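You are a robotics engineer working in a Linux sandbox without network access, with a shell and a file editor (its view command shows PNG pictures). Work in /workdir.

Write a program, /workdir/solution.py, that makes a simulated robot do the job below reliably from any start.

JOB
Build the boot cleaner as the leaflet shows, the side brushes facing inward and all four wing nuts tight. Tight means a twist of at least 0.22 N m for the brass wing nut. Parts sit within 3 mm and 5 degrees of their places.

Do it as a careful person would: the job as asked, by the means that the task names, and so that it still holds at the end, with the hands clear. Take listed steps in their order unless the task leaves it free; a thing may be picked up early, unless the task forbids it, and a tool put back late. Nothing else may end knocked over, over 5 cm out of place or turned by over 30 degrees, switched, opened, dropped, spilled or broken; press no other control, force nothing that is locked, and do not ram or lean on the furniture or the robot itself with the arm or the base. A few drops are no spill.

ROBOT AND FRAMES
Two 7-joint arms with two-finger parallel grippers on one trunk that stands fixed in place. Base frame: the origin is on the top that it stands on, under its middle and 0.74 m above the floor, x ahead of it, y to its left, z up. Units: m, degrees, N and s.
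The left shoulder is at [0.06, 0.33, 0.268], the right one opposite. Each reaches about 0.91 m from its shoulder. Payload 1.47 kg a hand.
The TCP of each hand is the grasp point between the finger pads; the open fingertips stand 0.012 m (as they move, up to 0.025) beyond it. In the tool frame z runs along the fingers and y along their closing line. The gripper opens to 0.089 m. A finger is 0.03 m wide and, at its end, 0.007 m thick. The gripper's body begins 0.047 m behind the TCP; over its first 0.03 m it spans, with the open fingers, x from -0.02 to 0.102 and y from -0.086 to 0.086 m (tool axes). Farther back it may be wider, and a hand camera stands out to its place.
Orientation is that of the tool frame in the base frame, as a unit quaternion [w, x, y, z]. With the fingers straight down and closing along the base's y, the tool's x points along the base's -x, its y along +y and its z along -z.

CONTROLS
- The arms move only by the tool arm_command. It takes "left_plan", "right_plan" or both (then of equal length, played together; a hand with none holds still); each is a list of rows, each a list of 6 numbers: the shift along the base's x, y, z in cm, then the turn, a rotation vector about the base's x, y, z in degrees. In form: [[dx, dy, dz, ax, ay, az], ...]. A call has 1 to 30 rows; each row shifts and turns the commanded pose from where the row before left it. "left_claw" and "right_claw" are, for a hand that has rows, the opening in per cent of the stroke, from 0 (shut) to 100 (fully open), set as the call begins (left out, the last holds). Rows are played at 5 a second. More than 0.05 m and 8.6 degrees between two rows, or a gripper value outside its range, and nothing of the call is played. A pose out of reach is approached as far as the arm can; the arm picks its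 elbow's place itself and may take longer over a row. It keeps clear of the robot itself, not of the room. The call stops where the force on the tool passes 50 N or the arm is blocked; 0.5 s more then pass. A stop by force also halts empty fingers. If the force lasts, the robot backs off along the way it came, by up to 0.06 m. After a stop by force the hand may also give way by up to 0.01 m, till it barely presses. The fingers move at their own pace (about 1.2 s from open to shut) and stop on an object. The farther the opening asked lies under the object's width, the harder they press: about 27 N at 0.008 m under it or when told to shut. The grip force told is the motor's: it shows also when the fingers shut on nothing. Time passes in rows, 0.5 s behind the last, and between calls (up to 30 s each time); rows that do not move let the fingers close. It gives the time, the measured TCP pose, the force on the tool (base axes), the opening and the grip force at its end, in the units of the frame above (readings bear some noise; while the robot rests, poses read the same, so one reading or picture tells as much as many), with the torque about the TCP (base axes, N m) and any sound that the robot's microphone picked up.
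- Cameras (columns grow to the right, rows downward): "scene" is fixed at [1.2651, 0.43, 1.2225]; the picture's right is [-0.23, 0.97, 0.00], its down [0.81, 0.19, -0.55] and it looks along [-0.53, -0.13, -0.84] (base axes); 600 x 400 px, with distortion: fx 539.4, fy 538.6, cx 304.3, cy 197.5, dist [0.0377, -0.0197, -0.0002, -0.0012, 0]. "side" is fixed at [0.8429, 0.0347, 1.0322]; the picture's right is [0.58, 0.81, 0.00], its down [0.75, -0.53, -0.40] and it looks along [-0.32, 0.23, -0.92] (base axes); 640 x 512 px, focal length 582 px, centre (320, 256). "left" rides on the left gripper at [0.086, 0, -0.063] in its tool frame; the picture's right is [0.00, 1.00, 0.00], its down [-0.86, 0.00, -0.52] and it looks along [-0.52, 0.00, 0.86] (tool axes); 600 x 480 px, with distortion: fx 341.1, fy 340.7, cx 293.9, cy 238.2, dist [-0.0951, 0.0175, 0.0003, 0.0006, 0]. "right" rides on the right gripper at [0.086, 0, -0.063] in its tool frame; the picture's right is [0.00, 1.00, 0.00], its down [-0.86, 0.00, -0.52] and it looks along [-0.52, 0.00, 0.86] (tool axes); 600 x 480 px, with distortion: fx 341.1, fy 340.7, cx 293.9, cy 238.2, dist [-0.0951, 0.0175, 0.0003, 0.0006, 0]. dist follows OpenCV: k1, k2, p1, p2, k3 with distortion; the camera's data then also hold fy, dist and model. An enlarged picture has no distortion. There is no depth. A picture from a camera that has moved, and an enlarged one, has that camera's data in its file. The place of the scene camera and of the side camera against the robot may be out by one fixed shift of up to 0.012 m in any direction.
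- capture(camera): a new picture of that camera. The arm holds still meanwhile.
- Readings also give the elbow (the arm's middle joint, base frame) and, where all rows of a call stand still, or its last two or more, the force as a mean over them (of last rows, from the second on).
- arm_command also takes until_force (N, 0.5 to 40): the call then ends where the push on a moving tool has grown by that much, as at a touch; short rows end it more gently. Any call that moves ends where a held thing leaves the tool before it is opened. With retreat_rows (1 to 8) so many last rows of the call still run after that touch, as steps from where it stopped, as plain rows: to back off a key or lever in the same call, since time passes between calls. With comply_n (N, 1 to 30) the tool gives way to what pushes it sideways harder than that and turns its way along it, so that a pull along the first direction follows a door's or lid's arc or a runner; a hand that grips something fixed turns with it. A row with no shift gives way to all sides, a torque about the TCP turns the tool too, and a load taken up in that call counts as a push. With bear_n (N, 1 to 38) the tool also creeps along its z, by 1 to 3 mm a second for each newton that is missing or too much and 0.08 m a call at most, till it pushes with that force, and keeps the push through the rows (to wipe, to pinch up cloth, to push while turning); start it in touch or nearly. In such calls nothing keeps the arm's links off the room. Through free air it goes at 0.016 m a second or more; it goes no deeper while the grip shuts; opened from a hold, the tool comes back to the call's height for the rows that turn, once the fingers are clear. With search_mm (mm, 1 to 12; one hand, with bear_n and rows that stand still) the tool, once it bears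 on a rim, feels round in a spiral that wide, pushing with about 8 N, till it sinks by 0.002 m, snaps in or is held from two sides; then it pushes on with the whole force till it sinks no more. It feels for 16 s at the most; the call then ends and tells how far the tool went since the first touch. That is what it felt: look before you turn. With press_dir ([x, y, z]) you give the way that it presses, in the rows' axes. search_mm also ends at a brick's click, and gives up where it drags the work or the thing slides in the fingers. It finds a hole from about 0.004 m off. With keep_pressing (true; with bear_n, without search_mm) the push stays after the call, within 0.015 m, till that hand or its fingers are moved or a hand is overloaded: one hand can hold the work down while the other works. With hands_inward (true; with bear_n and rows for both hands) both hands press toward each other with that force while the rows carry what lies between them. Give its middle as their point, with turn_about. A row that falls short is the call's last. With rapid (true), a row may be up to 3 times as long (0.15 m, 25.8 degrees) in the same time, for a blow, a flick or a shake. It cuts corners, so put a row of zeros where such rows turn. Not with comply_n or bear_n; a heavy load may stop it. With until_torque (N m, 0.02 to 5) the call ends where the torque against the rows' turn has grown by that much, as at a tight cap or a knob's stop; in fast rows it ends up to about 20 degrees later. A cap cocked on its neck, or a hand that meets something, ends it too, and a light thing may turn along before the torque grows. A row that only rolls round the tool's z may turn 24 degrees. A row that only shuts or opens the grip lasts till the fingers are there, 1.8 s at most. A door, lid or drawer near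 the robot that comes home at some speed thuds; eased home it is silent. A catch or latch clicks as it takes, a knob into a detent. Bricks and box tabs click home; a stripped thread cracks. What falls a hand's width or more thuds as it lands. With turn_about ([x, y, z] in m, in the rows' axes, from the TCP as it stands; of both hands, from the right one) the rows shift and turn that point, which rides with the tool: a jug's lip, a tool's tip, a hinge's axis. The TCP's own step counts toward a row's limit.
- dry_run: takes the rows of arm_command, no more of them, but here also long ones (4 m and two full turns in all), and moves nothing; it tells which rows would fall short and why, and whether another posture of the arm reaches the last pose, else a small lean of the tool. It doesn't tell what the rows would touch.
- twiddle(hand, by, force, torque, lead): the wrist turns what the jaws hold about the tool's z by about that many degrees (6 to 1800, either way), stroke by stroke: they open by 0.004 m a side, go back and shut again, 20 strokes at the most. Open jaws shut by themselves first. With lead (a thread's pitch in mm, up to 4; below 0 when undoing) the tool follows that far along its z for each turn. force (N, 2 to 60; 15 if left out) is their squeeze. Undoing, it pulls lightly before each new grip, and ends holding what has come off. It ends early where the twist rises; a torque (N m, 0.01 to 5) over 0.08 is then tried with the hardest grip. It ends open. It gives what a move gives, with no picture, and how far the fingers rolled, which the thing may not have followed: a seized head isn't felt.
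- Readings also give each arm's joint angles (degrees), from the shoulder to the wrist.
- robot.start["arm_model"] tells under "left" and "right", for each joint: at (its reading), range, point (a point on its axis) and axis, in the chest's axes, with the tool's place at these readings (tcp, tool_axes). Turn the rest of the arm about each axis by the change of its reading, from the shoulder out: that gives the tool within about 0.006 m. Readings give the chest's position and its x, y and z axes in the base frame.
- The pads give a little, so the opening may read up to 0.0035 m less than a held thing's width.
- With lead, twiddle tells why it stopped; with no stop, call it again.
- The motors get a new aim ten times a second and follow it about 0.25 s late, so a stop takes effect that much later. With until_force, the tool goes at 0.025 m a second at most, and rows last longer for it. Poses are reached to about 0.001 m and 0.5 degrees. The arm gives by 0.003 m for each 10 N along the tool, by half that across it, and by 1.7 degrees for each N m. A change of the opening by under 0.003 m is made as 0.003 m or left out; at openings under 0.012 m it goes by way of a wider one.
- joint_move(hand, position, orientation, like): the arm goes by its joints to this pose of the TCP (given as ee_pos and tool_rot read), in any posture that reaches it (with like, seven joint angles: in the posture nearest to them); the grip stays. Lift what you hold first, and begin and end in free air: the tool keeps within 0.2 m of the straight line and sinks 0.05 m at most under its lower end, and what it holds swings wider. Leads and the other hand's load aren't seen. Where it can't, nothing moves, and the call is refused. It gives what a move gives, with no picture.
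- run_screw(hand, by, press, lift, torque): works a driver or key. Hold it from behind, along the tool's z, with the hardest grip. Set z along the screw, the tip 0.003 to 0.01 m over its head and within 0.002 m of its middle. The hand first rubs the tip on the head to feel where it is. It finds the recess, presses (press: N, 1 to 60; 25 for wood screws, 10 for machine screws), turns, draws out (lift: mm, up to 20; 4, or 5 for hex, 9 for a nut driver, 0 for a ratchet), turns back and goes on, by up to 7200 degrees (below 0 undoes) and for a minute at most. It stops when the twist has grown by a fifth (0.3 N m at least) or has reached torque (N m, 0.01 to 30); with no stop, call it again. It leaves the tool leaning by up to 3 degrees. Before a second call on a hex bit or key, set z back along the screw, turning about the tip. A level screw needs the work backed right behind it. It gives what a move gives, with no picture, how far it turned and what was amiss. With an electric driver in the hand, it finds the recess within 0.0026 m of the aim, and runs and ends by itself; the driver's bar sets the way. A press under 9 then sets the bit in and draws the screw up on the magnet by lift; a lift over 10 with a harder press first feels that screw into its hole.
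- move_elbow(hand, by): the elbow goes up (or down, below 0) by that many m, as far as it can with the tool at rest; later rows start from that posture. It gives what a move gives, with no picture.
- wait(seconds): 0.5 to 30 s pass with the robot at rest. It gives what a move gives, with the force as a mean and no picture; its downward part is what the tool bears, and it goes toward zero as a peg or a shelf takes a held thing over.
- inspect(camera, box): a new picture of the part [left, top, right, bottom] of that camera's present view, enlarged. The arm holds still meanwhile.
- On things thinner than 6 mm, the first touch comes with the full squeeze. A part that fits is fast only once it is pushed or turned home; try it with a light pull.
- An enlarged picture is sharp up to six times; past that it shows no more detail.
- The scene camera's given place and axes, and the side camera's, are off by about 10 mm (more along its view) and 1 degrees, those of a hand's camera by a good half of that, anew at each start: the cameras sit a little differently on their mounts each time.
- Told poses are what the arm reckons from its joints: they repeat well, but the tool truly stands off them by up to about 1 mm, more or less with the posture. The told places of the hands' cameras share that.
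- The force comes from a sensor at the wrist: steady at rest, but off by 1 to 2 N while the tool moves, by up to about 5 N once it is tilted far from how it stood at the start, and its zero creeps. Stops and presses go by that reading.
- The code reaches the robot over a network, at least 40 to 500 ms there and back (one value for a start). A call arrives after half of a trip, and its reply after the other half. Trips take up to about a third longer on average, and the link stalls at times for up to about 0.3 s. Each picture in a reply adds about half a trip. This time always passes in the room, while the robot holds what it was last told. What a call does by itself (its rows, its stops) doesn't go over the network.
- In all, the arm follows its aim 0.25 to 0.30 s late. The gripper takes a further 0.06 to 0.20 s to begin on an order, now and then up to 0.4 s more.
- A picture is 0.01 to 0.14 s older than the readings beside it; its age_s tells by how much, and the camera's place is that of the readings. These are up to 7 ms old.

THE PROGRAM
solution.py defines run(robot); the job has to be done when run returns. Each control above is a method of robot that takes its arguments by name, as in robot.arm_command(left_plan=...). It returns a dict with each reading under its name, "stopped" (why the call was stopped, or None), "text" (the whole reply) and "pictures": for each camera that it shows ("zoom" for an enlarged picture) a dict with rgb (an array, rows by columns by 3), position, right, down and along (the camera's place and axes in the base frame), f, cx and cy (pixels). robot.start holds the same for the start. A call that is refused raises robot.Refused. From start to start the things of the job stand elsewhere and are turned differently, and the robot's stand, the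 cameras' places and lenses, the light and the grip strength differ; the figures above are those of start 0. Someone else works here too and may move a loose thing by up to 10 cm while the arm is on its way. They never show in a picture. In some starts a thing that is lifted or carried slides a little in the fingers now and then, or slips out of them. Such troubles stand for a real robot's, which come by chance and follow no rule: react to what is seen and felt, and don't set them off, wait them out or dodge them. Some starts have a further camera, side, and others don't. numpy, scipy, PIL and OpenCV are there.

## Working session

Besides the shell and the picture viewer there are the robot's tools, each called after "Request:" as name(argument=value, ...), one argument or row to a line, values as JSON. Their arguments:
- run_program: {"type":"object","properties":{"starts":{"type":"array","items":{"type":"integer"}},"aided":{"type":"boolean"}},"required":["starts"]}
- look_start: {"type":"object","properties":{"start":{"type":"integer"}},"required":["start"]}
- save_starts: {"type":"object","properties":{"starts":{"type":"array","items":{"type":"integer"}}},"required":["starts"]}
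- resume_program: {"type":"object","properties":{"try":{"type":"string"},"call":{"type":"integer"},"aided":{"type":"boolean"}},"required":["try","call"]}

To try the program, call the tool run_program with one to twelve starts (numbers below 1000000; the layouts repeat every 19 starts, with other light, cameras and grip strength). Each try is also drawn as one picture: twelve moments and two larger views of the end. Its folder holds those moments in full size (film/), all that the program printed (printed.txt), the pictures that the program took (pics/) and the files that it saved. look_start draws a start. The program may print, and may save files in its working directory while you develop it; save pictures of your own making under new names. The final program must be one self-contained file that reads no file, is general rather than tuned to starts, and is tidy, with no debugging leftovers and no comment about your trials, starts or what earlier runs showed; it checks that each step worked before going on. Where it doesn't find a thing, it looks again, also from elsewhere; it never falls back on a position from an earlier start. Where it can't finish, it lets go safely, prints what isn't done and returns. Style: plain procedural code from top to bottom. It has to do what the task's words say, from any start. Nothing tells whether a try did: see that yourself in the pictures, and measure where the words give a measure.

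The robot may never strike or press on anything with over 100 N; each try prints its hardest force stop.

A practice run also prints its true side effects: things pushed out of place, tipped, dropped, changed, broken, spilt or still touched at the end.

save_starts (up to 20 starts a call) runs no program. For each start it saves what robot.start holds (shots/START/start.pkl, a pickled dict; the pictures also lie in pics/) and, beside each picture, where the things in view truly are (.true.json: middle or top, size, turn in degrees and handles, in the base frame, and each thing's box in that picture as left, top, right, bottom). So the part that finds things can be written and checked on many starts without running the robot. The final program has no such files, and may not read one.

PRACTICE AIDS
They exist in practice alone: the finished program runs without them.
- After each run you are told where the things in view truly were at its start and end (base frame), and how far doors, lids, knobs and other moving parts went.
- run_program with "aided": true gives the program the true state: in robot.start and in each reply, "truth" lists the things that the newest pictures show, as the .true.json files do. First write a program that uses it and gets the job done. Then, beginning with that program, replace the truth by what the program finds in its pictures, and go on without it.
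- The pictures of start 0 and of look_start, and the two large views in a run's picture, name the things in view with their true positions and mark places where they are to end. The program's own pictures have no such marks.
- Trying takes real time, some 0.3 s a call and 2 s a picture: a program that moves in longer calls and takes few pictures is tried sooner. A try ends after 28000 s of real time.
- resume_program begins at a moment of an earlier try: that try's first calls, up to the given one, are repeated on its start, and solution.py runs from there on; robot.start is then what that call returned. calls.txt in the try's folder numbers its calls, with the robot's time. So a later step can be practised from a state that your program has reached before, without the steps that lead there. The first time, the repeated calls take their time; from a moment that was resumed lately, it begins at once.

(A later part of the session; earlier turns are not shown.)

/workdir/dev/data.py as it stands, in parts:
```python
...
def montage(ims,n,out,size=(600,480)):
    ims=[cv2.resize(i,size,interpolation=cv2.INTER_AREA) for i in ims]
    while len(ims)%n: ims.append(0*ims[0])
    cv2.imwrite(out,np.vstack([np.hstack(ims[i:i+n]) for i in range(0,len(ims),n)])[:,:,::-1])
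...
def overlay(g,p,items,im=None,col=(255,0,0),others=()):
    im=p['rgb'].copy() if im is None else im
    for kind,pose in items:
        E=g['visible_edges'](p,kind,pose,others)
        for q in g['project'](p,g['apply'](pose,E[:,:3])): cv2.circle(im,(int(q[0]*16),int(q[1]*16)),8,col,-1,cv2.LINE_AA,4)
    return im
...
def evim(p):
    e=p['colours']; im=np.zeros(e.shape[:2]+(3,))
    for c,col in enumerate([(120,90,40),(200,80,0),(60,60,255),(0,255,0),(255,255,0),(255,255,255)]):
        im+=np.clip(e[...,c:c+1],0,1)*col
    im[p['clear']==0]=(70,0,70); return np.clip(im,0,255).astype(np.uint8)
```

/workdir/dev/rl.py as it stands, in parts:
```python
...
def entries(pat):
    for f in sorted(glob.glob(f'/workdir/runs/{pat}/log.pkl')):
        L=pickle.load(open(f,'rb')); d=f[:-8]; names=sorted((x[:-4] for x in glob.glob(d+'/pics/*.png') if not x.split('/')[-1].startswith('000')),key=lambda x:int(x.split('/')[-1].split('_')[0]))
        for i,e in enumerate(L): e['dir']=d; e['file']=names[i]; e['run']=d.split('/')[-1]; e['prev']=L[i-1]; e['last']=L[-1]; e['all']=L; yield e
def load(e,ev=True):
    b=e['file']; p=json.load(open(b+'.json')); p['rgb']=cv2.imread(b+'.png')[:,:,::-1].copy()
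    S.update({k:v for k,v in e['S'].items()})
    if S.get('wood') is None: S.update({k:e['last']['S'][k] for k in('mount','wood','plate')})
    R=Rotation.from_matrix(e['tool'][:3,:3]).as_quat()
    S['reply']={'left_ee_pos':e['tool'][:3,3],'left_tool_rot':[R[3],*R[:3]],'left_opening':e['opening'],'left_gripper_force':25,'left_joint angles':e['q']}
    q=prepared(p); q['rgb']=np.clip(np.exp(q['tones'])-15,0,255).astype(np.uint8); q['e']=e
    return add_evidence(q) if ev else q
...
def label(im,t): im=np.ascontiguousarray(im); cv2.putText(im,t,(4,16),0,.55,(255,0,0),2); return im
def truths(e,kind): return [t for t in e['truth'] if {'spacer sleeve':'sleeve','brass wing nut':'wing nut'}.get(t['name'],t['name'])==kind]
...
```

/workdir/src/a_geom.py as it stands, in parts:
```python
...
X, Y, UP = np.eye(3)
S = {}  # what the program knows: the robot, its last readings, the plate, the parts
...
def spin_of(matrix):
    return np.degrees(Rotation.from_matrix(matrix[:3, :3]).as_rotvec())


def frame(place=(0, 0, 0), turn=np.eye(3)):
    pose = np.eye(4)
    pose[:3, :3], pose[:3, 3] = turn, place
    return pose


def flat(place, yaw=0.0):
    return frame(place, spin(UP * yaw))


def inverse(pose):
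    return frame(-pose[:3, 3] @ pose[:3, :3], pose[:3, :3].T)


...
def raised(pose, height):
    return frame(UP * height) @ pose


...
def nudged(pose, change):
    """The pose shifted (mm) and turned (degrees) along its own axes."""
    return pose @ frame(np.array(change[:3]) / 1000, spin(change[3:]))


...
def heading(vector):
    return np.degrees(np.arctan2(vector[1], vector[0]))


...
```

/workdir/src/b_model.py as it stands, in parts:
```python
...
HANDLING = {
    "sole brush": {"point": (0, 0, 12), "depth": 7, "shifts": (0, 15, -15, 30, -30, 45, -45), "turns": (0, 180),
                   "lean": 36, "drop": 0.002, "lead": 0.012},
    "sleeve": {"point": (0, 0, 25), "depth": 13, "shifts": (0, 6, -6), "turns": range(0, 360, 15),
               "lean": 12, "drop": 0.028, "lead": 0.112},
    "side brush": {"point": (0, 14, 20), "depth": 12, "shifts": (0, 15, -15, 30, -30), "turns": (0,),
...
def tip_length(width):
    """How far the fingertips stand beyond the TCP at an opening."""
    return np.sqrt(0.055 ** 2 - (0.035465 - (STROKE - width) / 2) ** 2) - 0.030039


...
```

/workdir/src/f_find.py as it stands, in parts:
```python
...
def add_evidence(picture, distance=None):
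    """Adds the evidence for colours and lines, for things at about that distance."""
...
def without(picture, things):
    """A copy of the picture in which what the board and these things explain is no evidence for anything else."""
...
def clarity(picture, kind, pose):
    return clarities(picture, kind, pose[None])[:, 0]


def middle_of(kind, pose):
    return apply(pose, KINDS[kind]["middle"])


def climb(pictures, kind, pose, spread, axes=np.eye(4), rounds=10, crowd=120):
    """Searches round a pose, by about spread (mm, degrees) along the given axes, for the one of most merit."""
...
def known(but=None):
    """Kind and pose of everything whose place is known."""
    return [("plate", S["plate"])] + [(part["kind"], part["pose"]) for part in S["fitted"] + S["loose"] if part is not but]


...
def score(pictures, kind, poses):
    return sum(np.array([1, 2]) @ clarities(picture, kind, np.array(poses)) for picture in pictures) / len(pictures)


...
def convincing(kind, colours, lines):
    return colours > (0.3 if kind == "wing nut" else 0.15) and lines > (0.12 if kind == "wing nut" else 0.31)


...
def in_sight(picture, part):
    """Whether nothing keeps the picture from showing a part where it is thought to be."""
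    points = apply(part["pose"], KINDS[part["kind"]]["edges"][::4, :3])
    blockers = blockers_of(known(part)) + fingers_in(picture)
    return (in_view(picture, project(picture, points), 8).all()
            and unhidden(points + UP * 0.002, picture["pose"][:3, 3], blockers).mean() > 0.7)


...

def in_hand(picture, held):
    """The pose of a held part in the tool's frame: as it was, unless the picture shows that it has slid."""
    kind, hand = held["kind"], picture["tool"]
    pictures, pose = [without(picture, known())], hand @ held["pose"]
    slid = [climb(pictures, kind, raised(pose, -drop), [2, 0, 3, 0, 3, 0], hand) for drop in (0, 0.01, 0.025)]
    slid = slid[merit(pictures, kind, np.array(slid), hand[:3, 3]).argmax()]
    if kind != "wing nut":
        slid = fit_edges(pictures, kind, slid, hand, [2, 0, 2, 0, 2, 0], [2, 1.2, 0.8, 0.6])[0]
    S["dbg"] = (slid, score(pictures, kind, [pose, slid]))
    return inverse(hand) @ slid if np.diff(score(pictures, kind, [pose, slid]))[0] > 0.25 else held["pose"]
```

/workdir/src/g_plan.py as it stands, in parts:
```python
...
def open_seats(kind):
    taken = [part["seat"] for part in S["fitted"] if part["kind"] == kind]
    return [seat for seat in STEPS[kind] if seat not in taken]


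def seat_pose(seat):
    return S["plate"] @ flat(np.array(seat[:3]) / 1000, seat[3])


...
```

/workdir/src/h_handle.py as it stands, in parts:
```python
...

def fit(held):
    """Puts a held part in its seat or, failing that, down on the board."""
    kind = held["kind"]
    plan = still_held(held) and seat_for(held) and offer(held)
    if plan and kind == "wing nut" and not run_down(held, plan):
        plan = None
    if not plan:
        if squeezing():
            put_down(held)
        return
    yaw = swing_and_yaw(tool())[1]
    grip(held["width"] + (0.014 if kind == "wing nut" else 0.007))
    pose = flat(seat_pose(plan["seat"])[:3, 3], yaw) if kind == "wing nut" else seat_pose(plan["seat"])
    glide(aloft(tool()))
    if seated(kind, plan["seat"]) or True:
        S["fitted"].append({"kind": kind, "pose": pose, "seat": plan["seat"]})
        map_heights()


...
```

View /workdir/tmp/a.png

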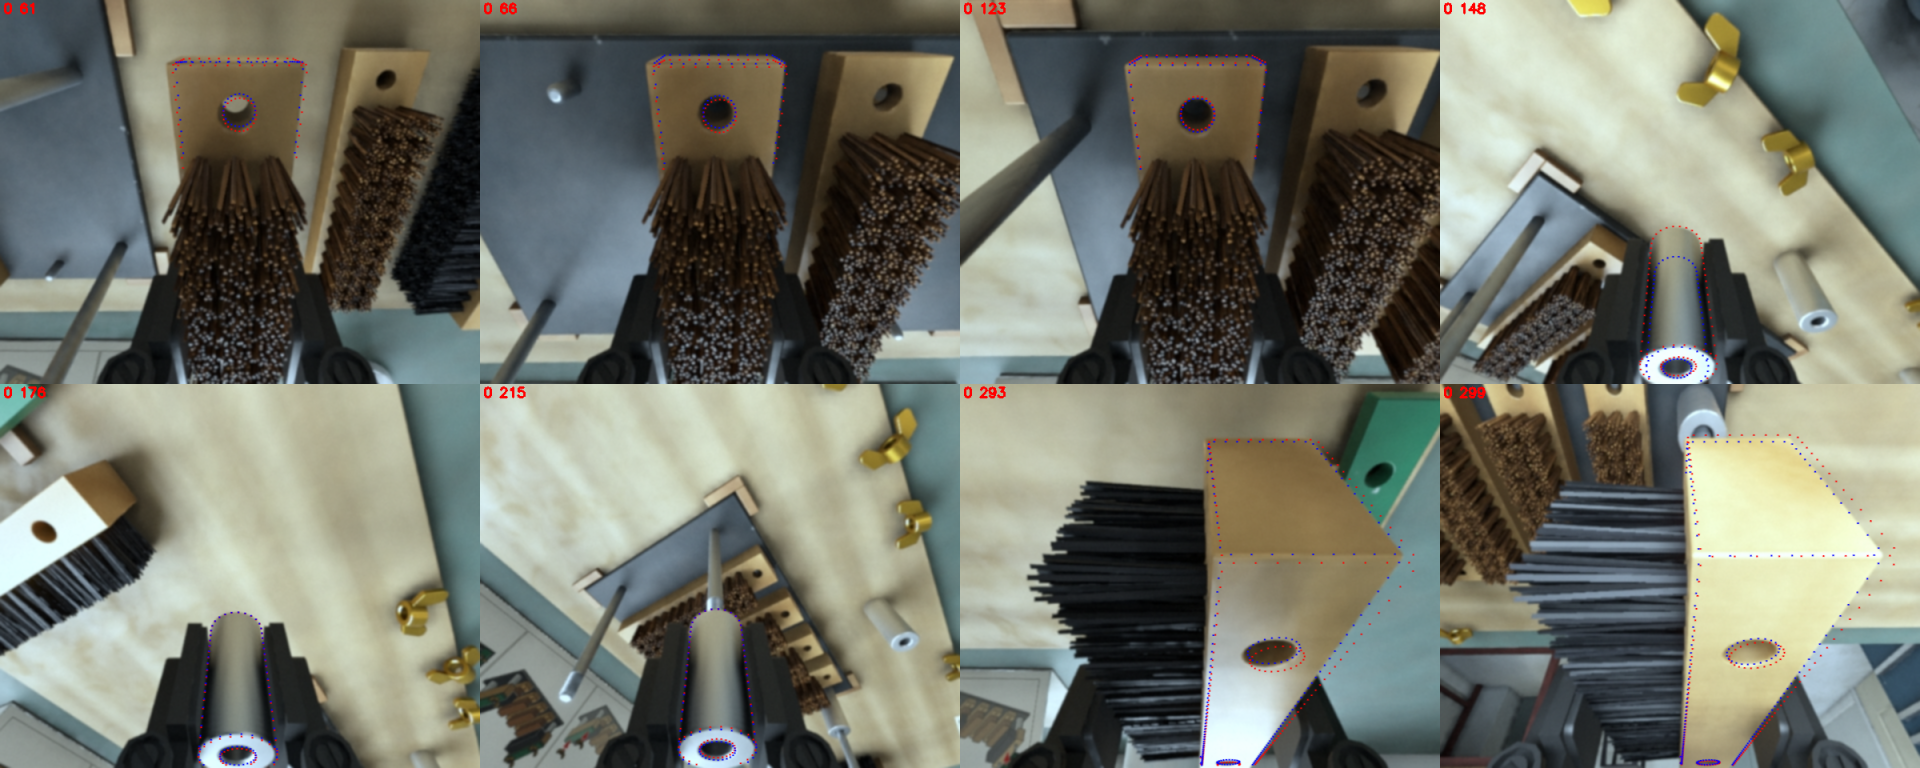

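```bash
cd /workdir && python - <<'E'
p='src/f_find.py'; s=open(p).read()
a=s.index('def in_hand(')
s=s[:a]+'''def in_hand(picture, held):
    """The pose of a held part in the tool's frame: as it was, unless the picture shows it slid down or tipped."""
    kind, hand = held["kind"], picture["tool"]
    pictures, pose = [without(picture, [])], hand @ held["pose"]
    pads = hand @ frame(UP * (tip_length(held["width"]) - 0.008))
    tipped = [nudged(pads, [0, 0, 0, 0, pitch, 0]) @ inverse(pads) @ pose for pitch in range(-40, 41, 2)]
    slides = np.array([raised(other, -drop) for other in tipped for drop in np.arange(0, 0.036, 0.001)])
    unlikely = np.add.outer(np.abs(np.arange(-40, 41, 2)) / 100, np.arange(36) / 200).ravel()
    slid = slides[(score(pictures, kind, slides) - unlikely).argmax()]
    fits = [climb(pictures, kind, start, [0.4, 0.4, 0.4, 0, 0.4, 0], hand, rounds=4) for start in (pose, slid)]
    S["dbg"] = (fits[1], score(pictures, kind, fits))
    if np.diff(score(pictures, kind, fits))[0] < 0.25:
        return held["pose"]
    slid = inverse(hand) @ fits[1]
    return frame(Y * (held["pose"] - slid)[1, 3]) @ slid
'''
open(p,'w').write(s)
E
cat > tmp/t22.py <<'E'
# in-hand check with faked slides: RUN
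import sys; sys.path.insert(0,'/workdir/dev')
from rl import *
np.set_printoptions(precision=1); St={}
for e in entries(sys.argv[1]):
    if 'still_held' not in e['stack']: continue
    if 'still_held' not in e['prev']['stack']: h0=e['held']
    elif 'offer' not in e['stack'] or 'offer' in e['prev']['stack']: continue
    p=add_evidence(load(e,False),0.11); kind=h0['kind']; hand=e['tool']; pose=hand@h0['pose']
    pads=hand@frame(UP*(tip_length(h0['width'])-0.008))
    for drop,pitch in ((0,0),(3,0),(8,0),(0,8),(4,-15)):
        fake=inverse(hand)@nudged(pads,[0,0,0,0,-pitch,0])@inverse(pads)@raised(pose,drop/1000)
        r=in_hand(p,dict(h0,pose=fake)); sc=S['dbg'][1]
        d=(r[:3,3]-h0['pose'][:3,3])*1e3; rot=spin_of(r@inverse(h0['pose']))[1]
        St.setdefault((kind,drop,pitch),[]).append([r is not fake,abs(d[0]),abs(d[2]),abs(rot),sc[1]-sc[0]])
        if drop==pitch==0 and r is not fake: print(e['run'],e['n'],kind,d,round(rot),sc.round(2))
for k,v in sorted(St.items()): v=np.array(v); print(k,len(v),'seen',int(v[:,0].sum()),'x z rot med',np.median(v[:,1:4],0),'max',v[:,1:4].max(0),'gain',np.percentile(v[:,4],[0,50,100]).round(2).tolist())
E
export OMP_NUM_THREADS=1; python tmp/t22.py '016_*' | cut -c1-170
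```

```text
016_start0 605 wing nut [-2.3  0.  -3.2] -21 [1.1 1.8]
016_start0 630 wing nut [-2.2 -0.  -1.6] -21 [1.4 2. ]
016_start1 109 sole brush [1.  0.  1.4] 3 [1.8 2.1]
('side brush', 0, 0) 8 seen 0 x z rot med [0. 0. 0.] max [0. 0. 0.] gain [-0.33, -0.02, 0.0]
('side brush', 0, 8) 8 seen 7 x z rot med [0.8 0.9 0.6] max [3.  2.4 8. ] gain [0.24, 0.72, 1.25]
('side brush', 3, 0) 8 seen 3 x z rot med [0.2 2.1 0. ] max [2.1 3.  0.5] gain [-0.29, 0.08, 0.8]
('side brush', 4, -15) 8 seen 8 x z rot med [0.9 1.3 1.3] max [ 6.1 12.7 12. ] gain [0.38, 0.79, 0.97]
('side brush', 8, 0) 8 seen 8 x z rot med [0.5 1.6 0.4] max [1.1 3.  2.4] gain [0.35, 0.78, 0.99]
('sleeve', 0, 0) 25 seen 0 x z rot med [0. 0. 0.] max [0. 0. 0.] gain [-0.11, 0.0, 0.04]
('sleeve', 0, 8) 25 seen 24 x z rot med [0.5 0.6 0.5] max [2.8 0.9 8. ] gain [0.06, 0.75, 1.07]
('sleeve', 3, 0) 25 seen 14 x z rot med [0.3 0.7 0.2] max [0.8 3.  1.1] gain [-0.01, 0.82, 2.09]
('sleeve', 4, -15) 25 seen 25 x z rot med [0.6 0.6 0.4] max [ 2.5  2.2 11. ] gain [0.29, 0.7, 1.65]
('sleeve', 8, 0) 25 seen 25 x z rot med [0.5 0.6 0.5] max [1.3 2.3 1.9] gain [0.44, 1.12, 2.5]
('sole brush', 0, 0) 33 seen 1 x z rot med [0. 0. 0.] max [1.  1.4 2.6] gain [-0.24, 0.0, 0.27]
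('sole brush', 0, 8) 33 seen 31 x z rot med [0.4 1.  1.1] max [1.9 6.3 8. ] gain [-0.01, 0.68, 1.58]
('sole brush', 3, 0) 33 seen 1 x z rot med [0. 3. 0.] max [1.5 3.  0.8] gain [-0.27, 0.03, 0.26]
('sole brush', 4, -15) 33 seen 33 x z rot med [0.5 1.3 1. ] max [1.2 6.6 5.1] gain [0.58, 1.08, 1.48]
('sole brush', 8, 0) 33 seen 25 x z rot med [0.3 1.6 0.5] max [1. 8. 3.] gain [0.02, 0.47, 2.03]
('top rail', 0, 0) 6 seen 0 x z rot med [0. 0. 0.] max [0. 0. 0.] gain [-0.09, -0.05, 0.01]
('top rail', 0, 8) 6 seen 5 x z rot med [0.2 1.3 1.2] max [1.7 2.  8. ] gain [-0.15, 0.45, 0.7]
('top rail', 3, 0) 6 seen 1 x z rot med [0.5 2.9 0. ] max [0.8 3.  0.7] gain [-0.17, 0.01, 0.35]
('top rail', 4, -15) 6 seen 6 x z rot med [0.4 2.  1.2] max [ 1.6  5.9 10.3] gain [0.82, 1.34, 1.44]
('top rail', 8, 0) 6 seen 4 x z rot med [0.5 2.1 0.3] max [2.1 7.7 1.4] gain [-0.17, 0.69, 1.1]
('wing nut', 0, 0) 10 seen 2 x z rot med [0. 0. 0.] max [ 2.3  3.2 21.4] gain [-0.12, 0.01, 0.65]
('wing nut', 0, 8) 10 seen 2 x z rot med [2.3 1.  8. ] max [ 2.4  3.2 21.4] gain [-0.0, 0.02, 0.44]
('wing nut', 3, 0) 10 seen 4 x z rot med [0. 3. 0.] max [ 2.1  3.9 22. ] gain [0.06, 0.22, 0.53]
('wing nut', 4, -15) 10 seen 7 x z rot med [0.8 1.1 8.8] max [ 3.4  4.6 19.2] gain [0.1, 0.39, 0.67]
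('wing nut', 8, 0) 10 seen 10 x z rot med [1.2 0.9 2.4] max [ 1.7  3.9 14.8] gain [0.25, 0.59, 1.09]
```

```bash
cd /workdir && grep -h -B7 "sink left \([4-9][0-9]\|[1-9][0-9][0-9]\)\." runs/016_start{0,1}/dev.txt | grep -v "located\|seated\|pick " | cut -c1-140 | head -40; grep -h "stroke\|run_down" runs/016_start0/dev.txt | sed -n '1,3p;12,22p' | cut -c1-140
```

```text
[176 230] still_held True [-2.2  0.1 38.4] err [-1.5 -1.4 -0.6] yaw 54.0 lean 2/0 o 0.0216
[181 238] still_held True [-2.2  0.1 38.4] err [-2.1 -0.  -1.4] yaw 53.9 lean 0/2 o 0.0216
[185 242]     touch ['sink', 'offer', 'fit'] [-115.9   47.7  146.8] F [0.7, -0.3, -0.6] M 0.0
[186 243]     touch ['sink', 'offer', 'fit'] [-115.4   47.3  145.5] F [0.5, -0.3, -0.9] M 0.0
[187 244]     touch ['sink', 'offer', 'fit'] [-115.4   47.4  145. ] F [0.9, -0.1, -0.4] M 0.0
[187 244] sink left 93.0 at [-115.4   47.4  145. ]
[188 246]     touch ['sink', 'offer', 'fit'] [-116.1   48.3  136.1] F [0.2, -0.3, 0.1] M 0.01
[189 247]     touch ['sink', 'offer', 'fit'] [-116.    48.2  135.7] F [0.5, -0.3, -0.5] M 0.01
[189 247] sink left 83.7 at [-116.    48.2  135.7]
--
[266 352] still_held True [ -0.2 -14.   31.2] err [ 0.9 -1.6  1.3] yaw -0.0 lean 1/0 o 0.0521
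[271 363] still_held True [ -0.2 -14.   31.2] err [ 0.6 -0.6  1.3] yaw -0.5 lean 0/1 o 0.0521
[272 365]     touch ['sink', 'offer', 'fit'] [-104.4    0.6  128.5] F [1.1, -0.2, -1.5] M 0.0
[273 366]     touch ['sink', 'offer', 'fit'] [-104.3    0.5  127.4] F [0.8, 0.1, -1.4] M 0.0
[274 367]     touch ['sink', 'offer', 'fit'] [-104.     0.3  126.6] F [0.8, -0.3, -1.5] M 0.0
[274 367] sink left 48.4 at [-104.     0.3  126.6]
[275 368]     touch ['sink', 'offer', 'fit'] [-103.8    0.3  126.1] F [1.0, -0.2, -1.5] M 0.0
[275 368] sink left 47.9 at [-103.8    0.3  126.1]
[450 611] stroke [-0.8 -1.4 -1.5] z 156.0 o 0.04 M 0.02 F [1.7, -4.0, -0.4]
[452 618] stroke [-0.8 -2.1  1.7] z 155.4 o 0.04 M 0.04 F [-3.3, -5.1, 4.9]
[454 626] stroke [-1.8 -2.3 -2.2] z 154.7 o 0.04 M 0.03 F [-2.6, -8.9, -0.3]
[472 690]     torque ['stroke', 'run_down', 'fit'] [-117.6  -48.8  133.5] F [1.9, 0.2, 0.2] M -0.11
[472 690] stroke [-0.5  1.2  1.4] z 149.1 o 0.04 M -0.11 F [1.9, 0.2, 0.2]
[472 690] run_down True z 1.3 M -0.11
[528 776] stroke [-0.2  2.2 -0.9] z 155.3 o 0.04 M 0.01 F [0.1, 5.3, -0.5]
[530 784] stroke [0.2 2.8 0.5] z 154.7 o 0.04 M -0.01 F [0.0, 6.5, 1.7]
[532 792] stroke [ 0.1  2.7 -1.1] z 154.0 o 0.04 M 0.03 F [2.9, 6.5, -0.4]
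[534 799] stroke [0.2 2.1 1.5] z 153.4 o 0.04 M 0.02 F [1.7, 8.9, 1.8]
[536 807] stroke [ 0.5  2.7 -1. ] z 152.8 o 0.04 M 0.02 F [4.2, 4.9, 0.1]
[538 813] stroke [0.2 1.7 0.9] z 152.2 o 0.04 M 0.01 F [1.0, 3.4, 4.1]
[540 820] stroke [ 0.2  0.2 -1.6] z 151.5 o 0.04 M -0.05 F [1.9, -0.2, -3.9]
[542 828] stroke [-0.  -0.7  1.8] z 150.9 o 0.04 M 0.01 F [0.1, -3.7, 3.9]
```

```bash
cd /workdir && cat >> src/f_find.py <<'E'


def seated(picture, kind, seat):
    """The pose of the part in a seat, if the picture shows one there and all the way down; else None."""
    pictures, nut = [without(picture, known())], kind == "wing nut"
    poses = np.array([seat_pose(seat) @ flat((0, 0, 0), yaw) for yaw in range(0, 180 if nut else 1, 10)])
    pose = poses[score(pictures, kind, poses).argmax()]
    fitted = climb(pictures, kind, pose, [0.3, 0.3, 0.3, 0, 0, 3 * nut], rounds=4)
    stuck = [nudged(pose, [0, 0, lift, 0, tip * min(lift, 8), 0])
             for lift in np.arange(6, 1000 * HANDLING[kind]["lead"] + 1, 1.5) for tip in (0, -0.8, 0.8)]
    S["dbg"] = (fitted, clarity(pictures[0], kind, fitted), score(pictures, kind, [fitted])[0] - score(pictures, kind, stuck).max())
    if convincing(kind, *clarity(pictures[0], kind, fitted)) and score(pictures, kind, [fitted, *stuck]).argmax() == 0:
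        return flat(pose[:3, 3], heading(fitted[:3, 0])) if nut else pose
    return None
E
cat > tmp/t23.py <<'E'
import sys; sys.path.insert(0,'/workdir/dev')
from rl import *
np.set_printoptions(precision=2); St={}; ims=[]
for e in entries(sys.argv[1]):
    if 'seated' not in e['stack']: continue
    p=load(e); kind=e['held']['kind']
    for seat in open_seats(kind):
        P=seat_pose(seat); there=any(np.linalg.norm(middle_of(kind,P)-t['centre'])<0.006 for t in truths(e,kind))
        if not there and not in_sight(p,dict(kind=kind,pose=P)): continue
        r=seated(p,kind,seat); f,cl,gain=S['dbg']
        St.setdefault((kind,there),[]).append([r is not None,*cl,gain])
        if there!=(r is not None) or (there and kind in('top rail','side brush') and e['run'][-1]=='0'):
            print(e['run'],e['n'],kind,seat,there,cl,round(gain,2)); ims+=[label(overlay(g,p,[(kind,f)]),e['run'][9:]+' '+str(e['n'])),evim(without(p,known()))]
for k,v in sorted(St.items()): v=np.array(v); print(k,len(v),'yes',int(v[:,0].sum()),'min',v[:,1:].min(0),'max',v[:,1:].max(0))
if ims: montage(ims[:16],4,'tmp/a.png',(450,360))
E
export OMP_NUM_THREADS=1; python tmp/t23.py '016_*' | cut -c1-170
```

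```text
Traceback (most recent call last):
  File "/workdir/tmp/t23.py", line 10, in <module>
    r=seated(p,kind,seat); f,cl,gain=S['dbg']
TypeError: seated() takes 2 positional arguments but 3 were given
```

View /workdir/tmp/a.png

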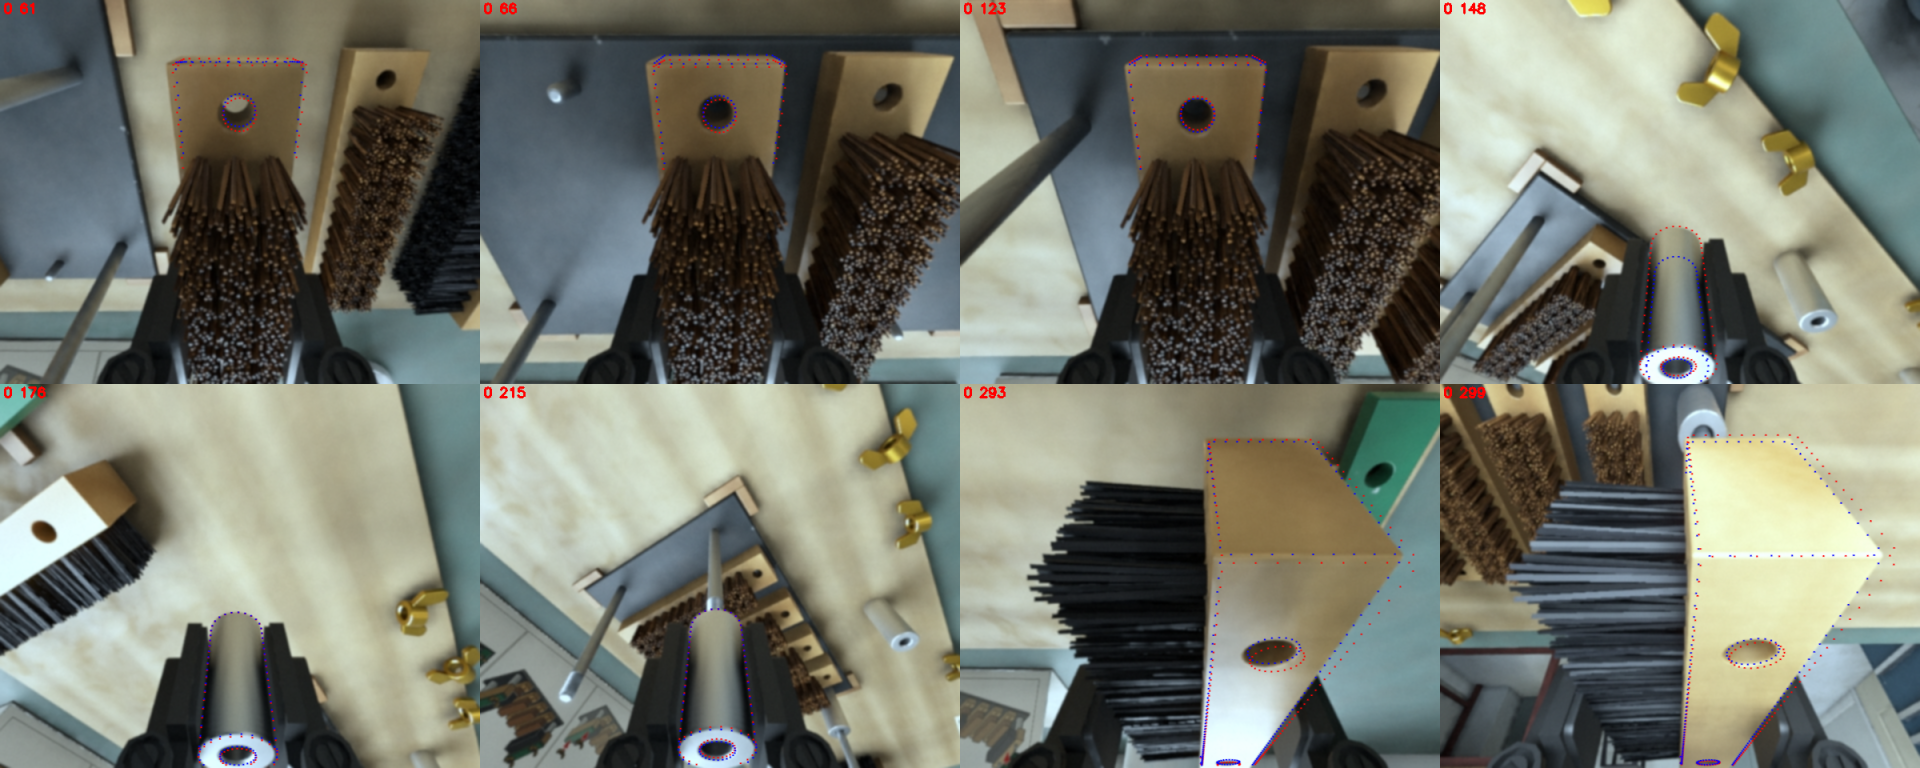

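```bash
cd /workdir && python - <<'E'
p='src/h_handle.py'; s=open(p).read()
a=s.index('def seated('); b=s.index('def fit(')
open(p,'w').write(s[:a]+s[b:])
E
export OMP_NUM_THREADS=1; python tmp/t23.py '016_*' | cut -c1-170
```

```text
016_start0 280 side brush (-118, 0, 50, -90) True [0.48 0.54] 0.65
016_start0 310 side brush (118, 0, 50, 90) True [0.53 0.48] 0.63
016_start0 340 top rail (-118, 0, 90, 90) True [0.56 0.41] 0.29
016_start0 374 top rail (118, 0, 90, 90) True [-0.22  0.33] 0.3
016_start0 477 wing nut (-118, -50, 99, 0) True [0.09 0.5 ] 0.7
016_start0 555 wing nut (-118, 50, 99, 0) True [0.15 0.53] 0.74
('side brush', True) 4 yes 4 min [0.48 0.48 0.22] max [0.81 0.54 0.73]
('sleeve', False) 6 yes 0 min [-0.92 -0.06 -1.88] max [-0.56  0.01 -1.29]
('sleeve', True) 11 yes 11 min [0.36 0.39 0.39] max [0.58 0.52 0.91]
('sole brush', False) 22 yes 0 min [-0.99  0.01 -0.09] max [-0.93  0.11  0.13]
('sole brush', True) 15 yes 15 min [0.61 0.46 0.03] max [0.79 0.68 0.72]
('top rail', True) 3 yes 2 min [-0.22  0.32  0.22] max [0.56 0.41 0.3 ]
('wing nut', True) 2 yes 0 min [0.09 0.5  0.7 ] max [0.15 0.53 0.74]
```

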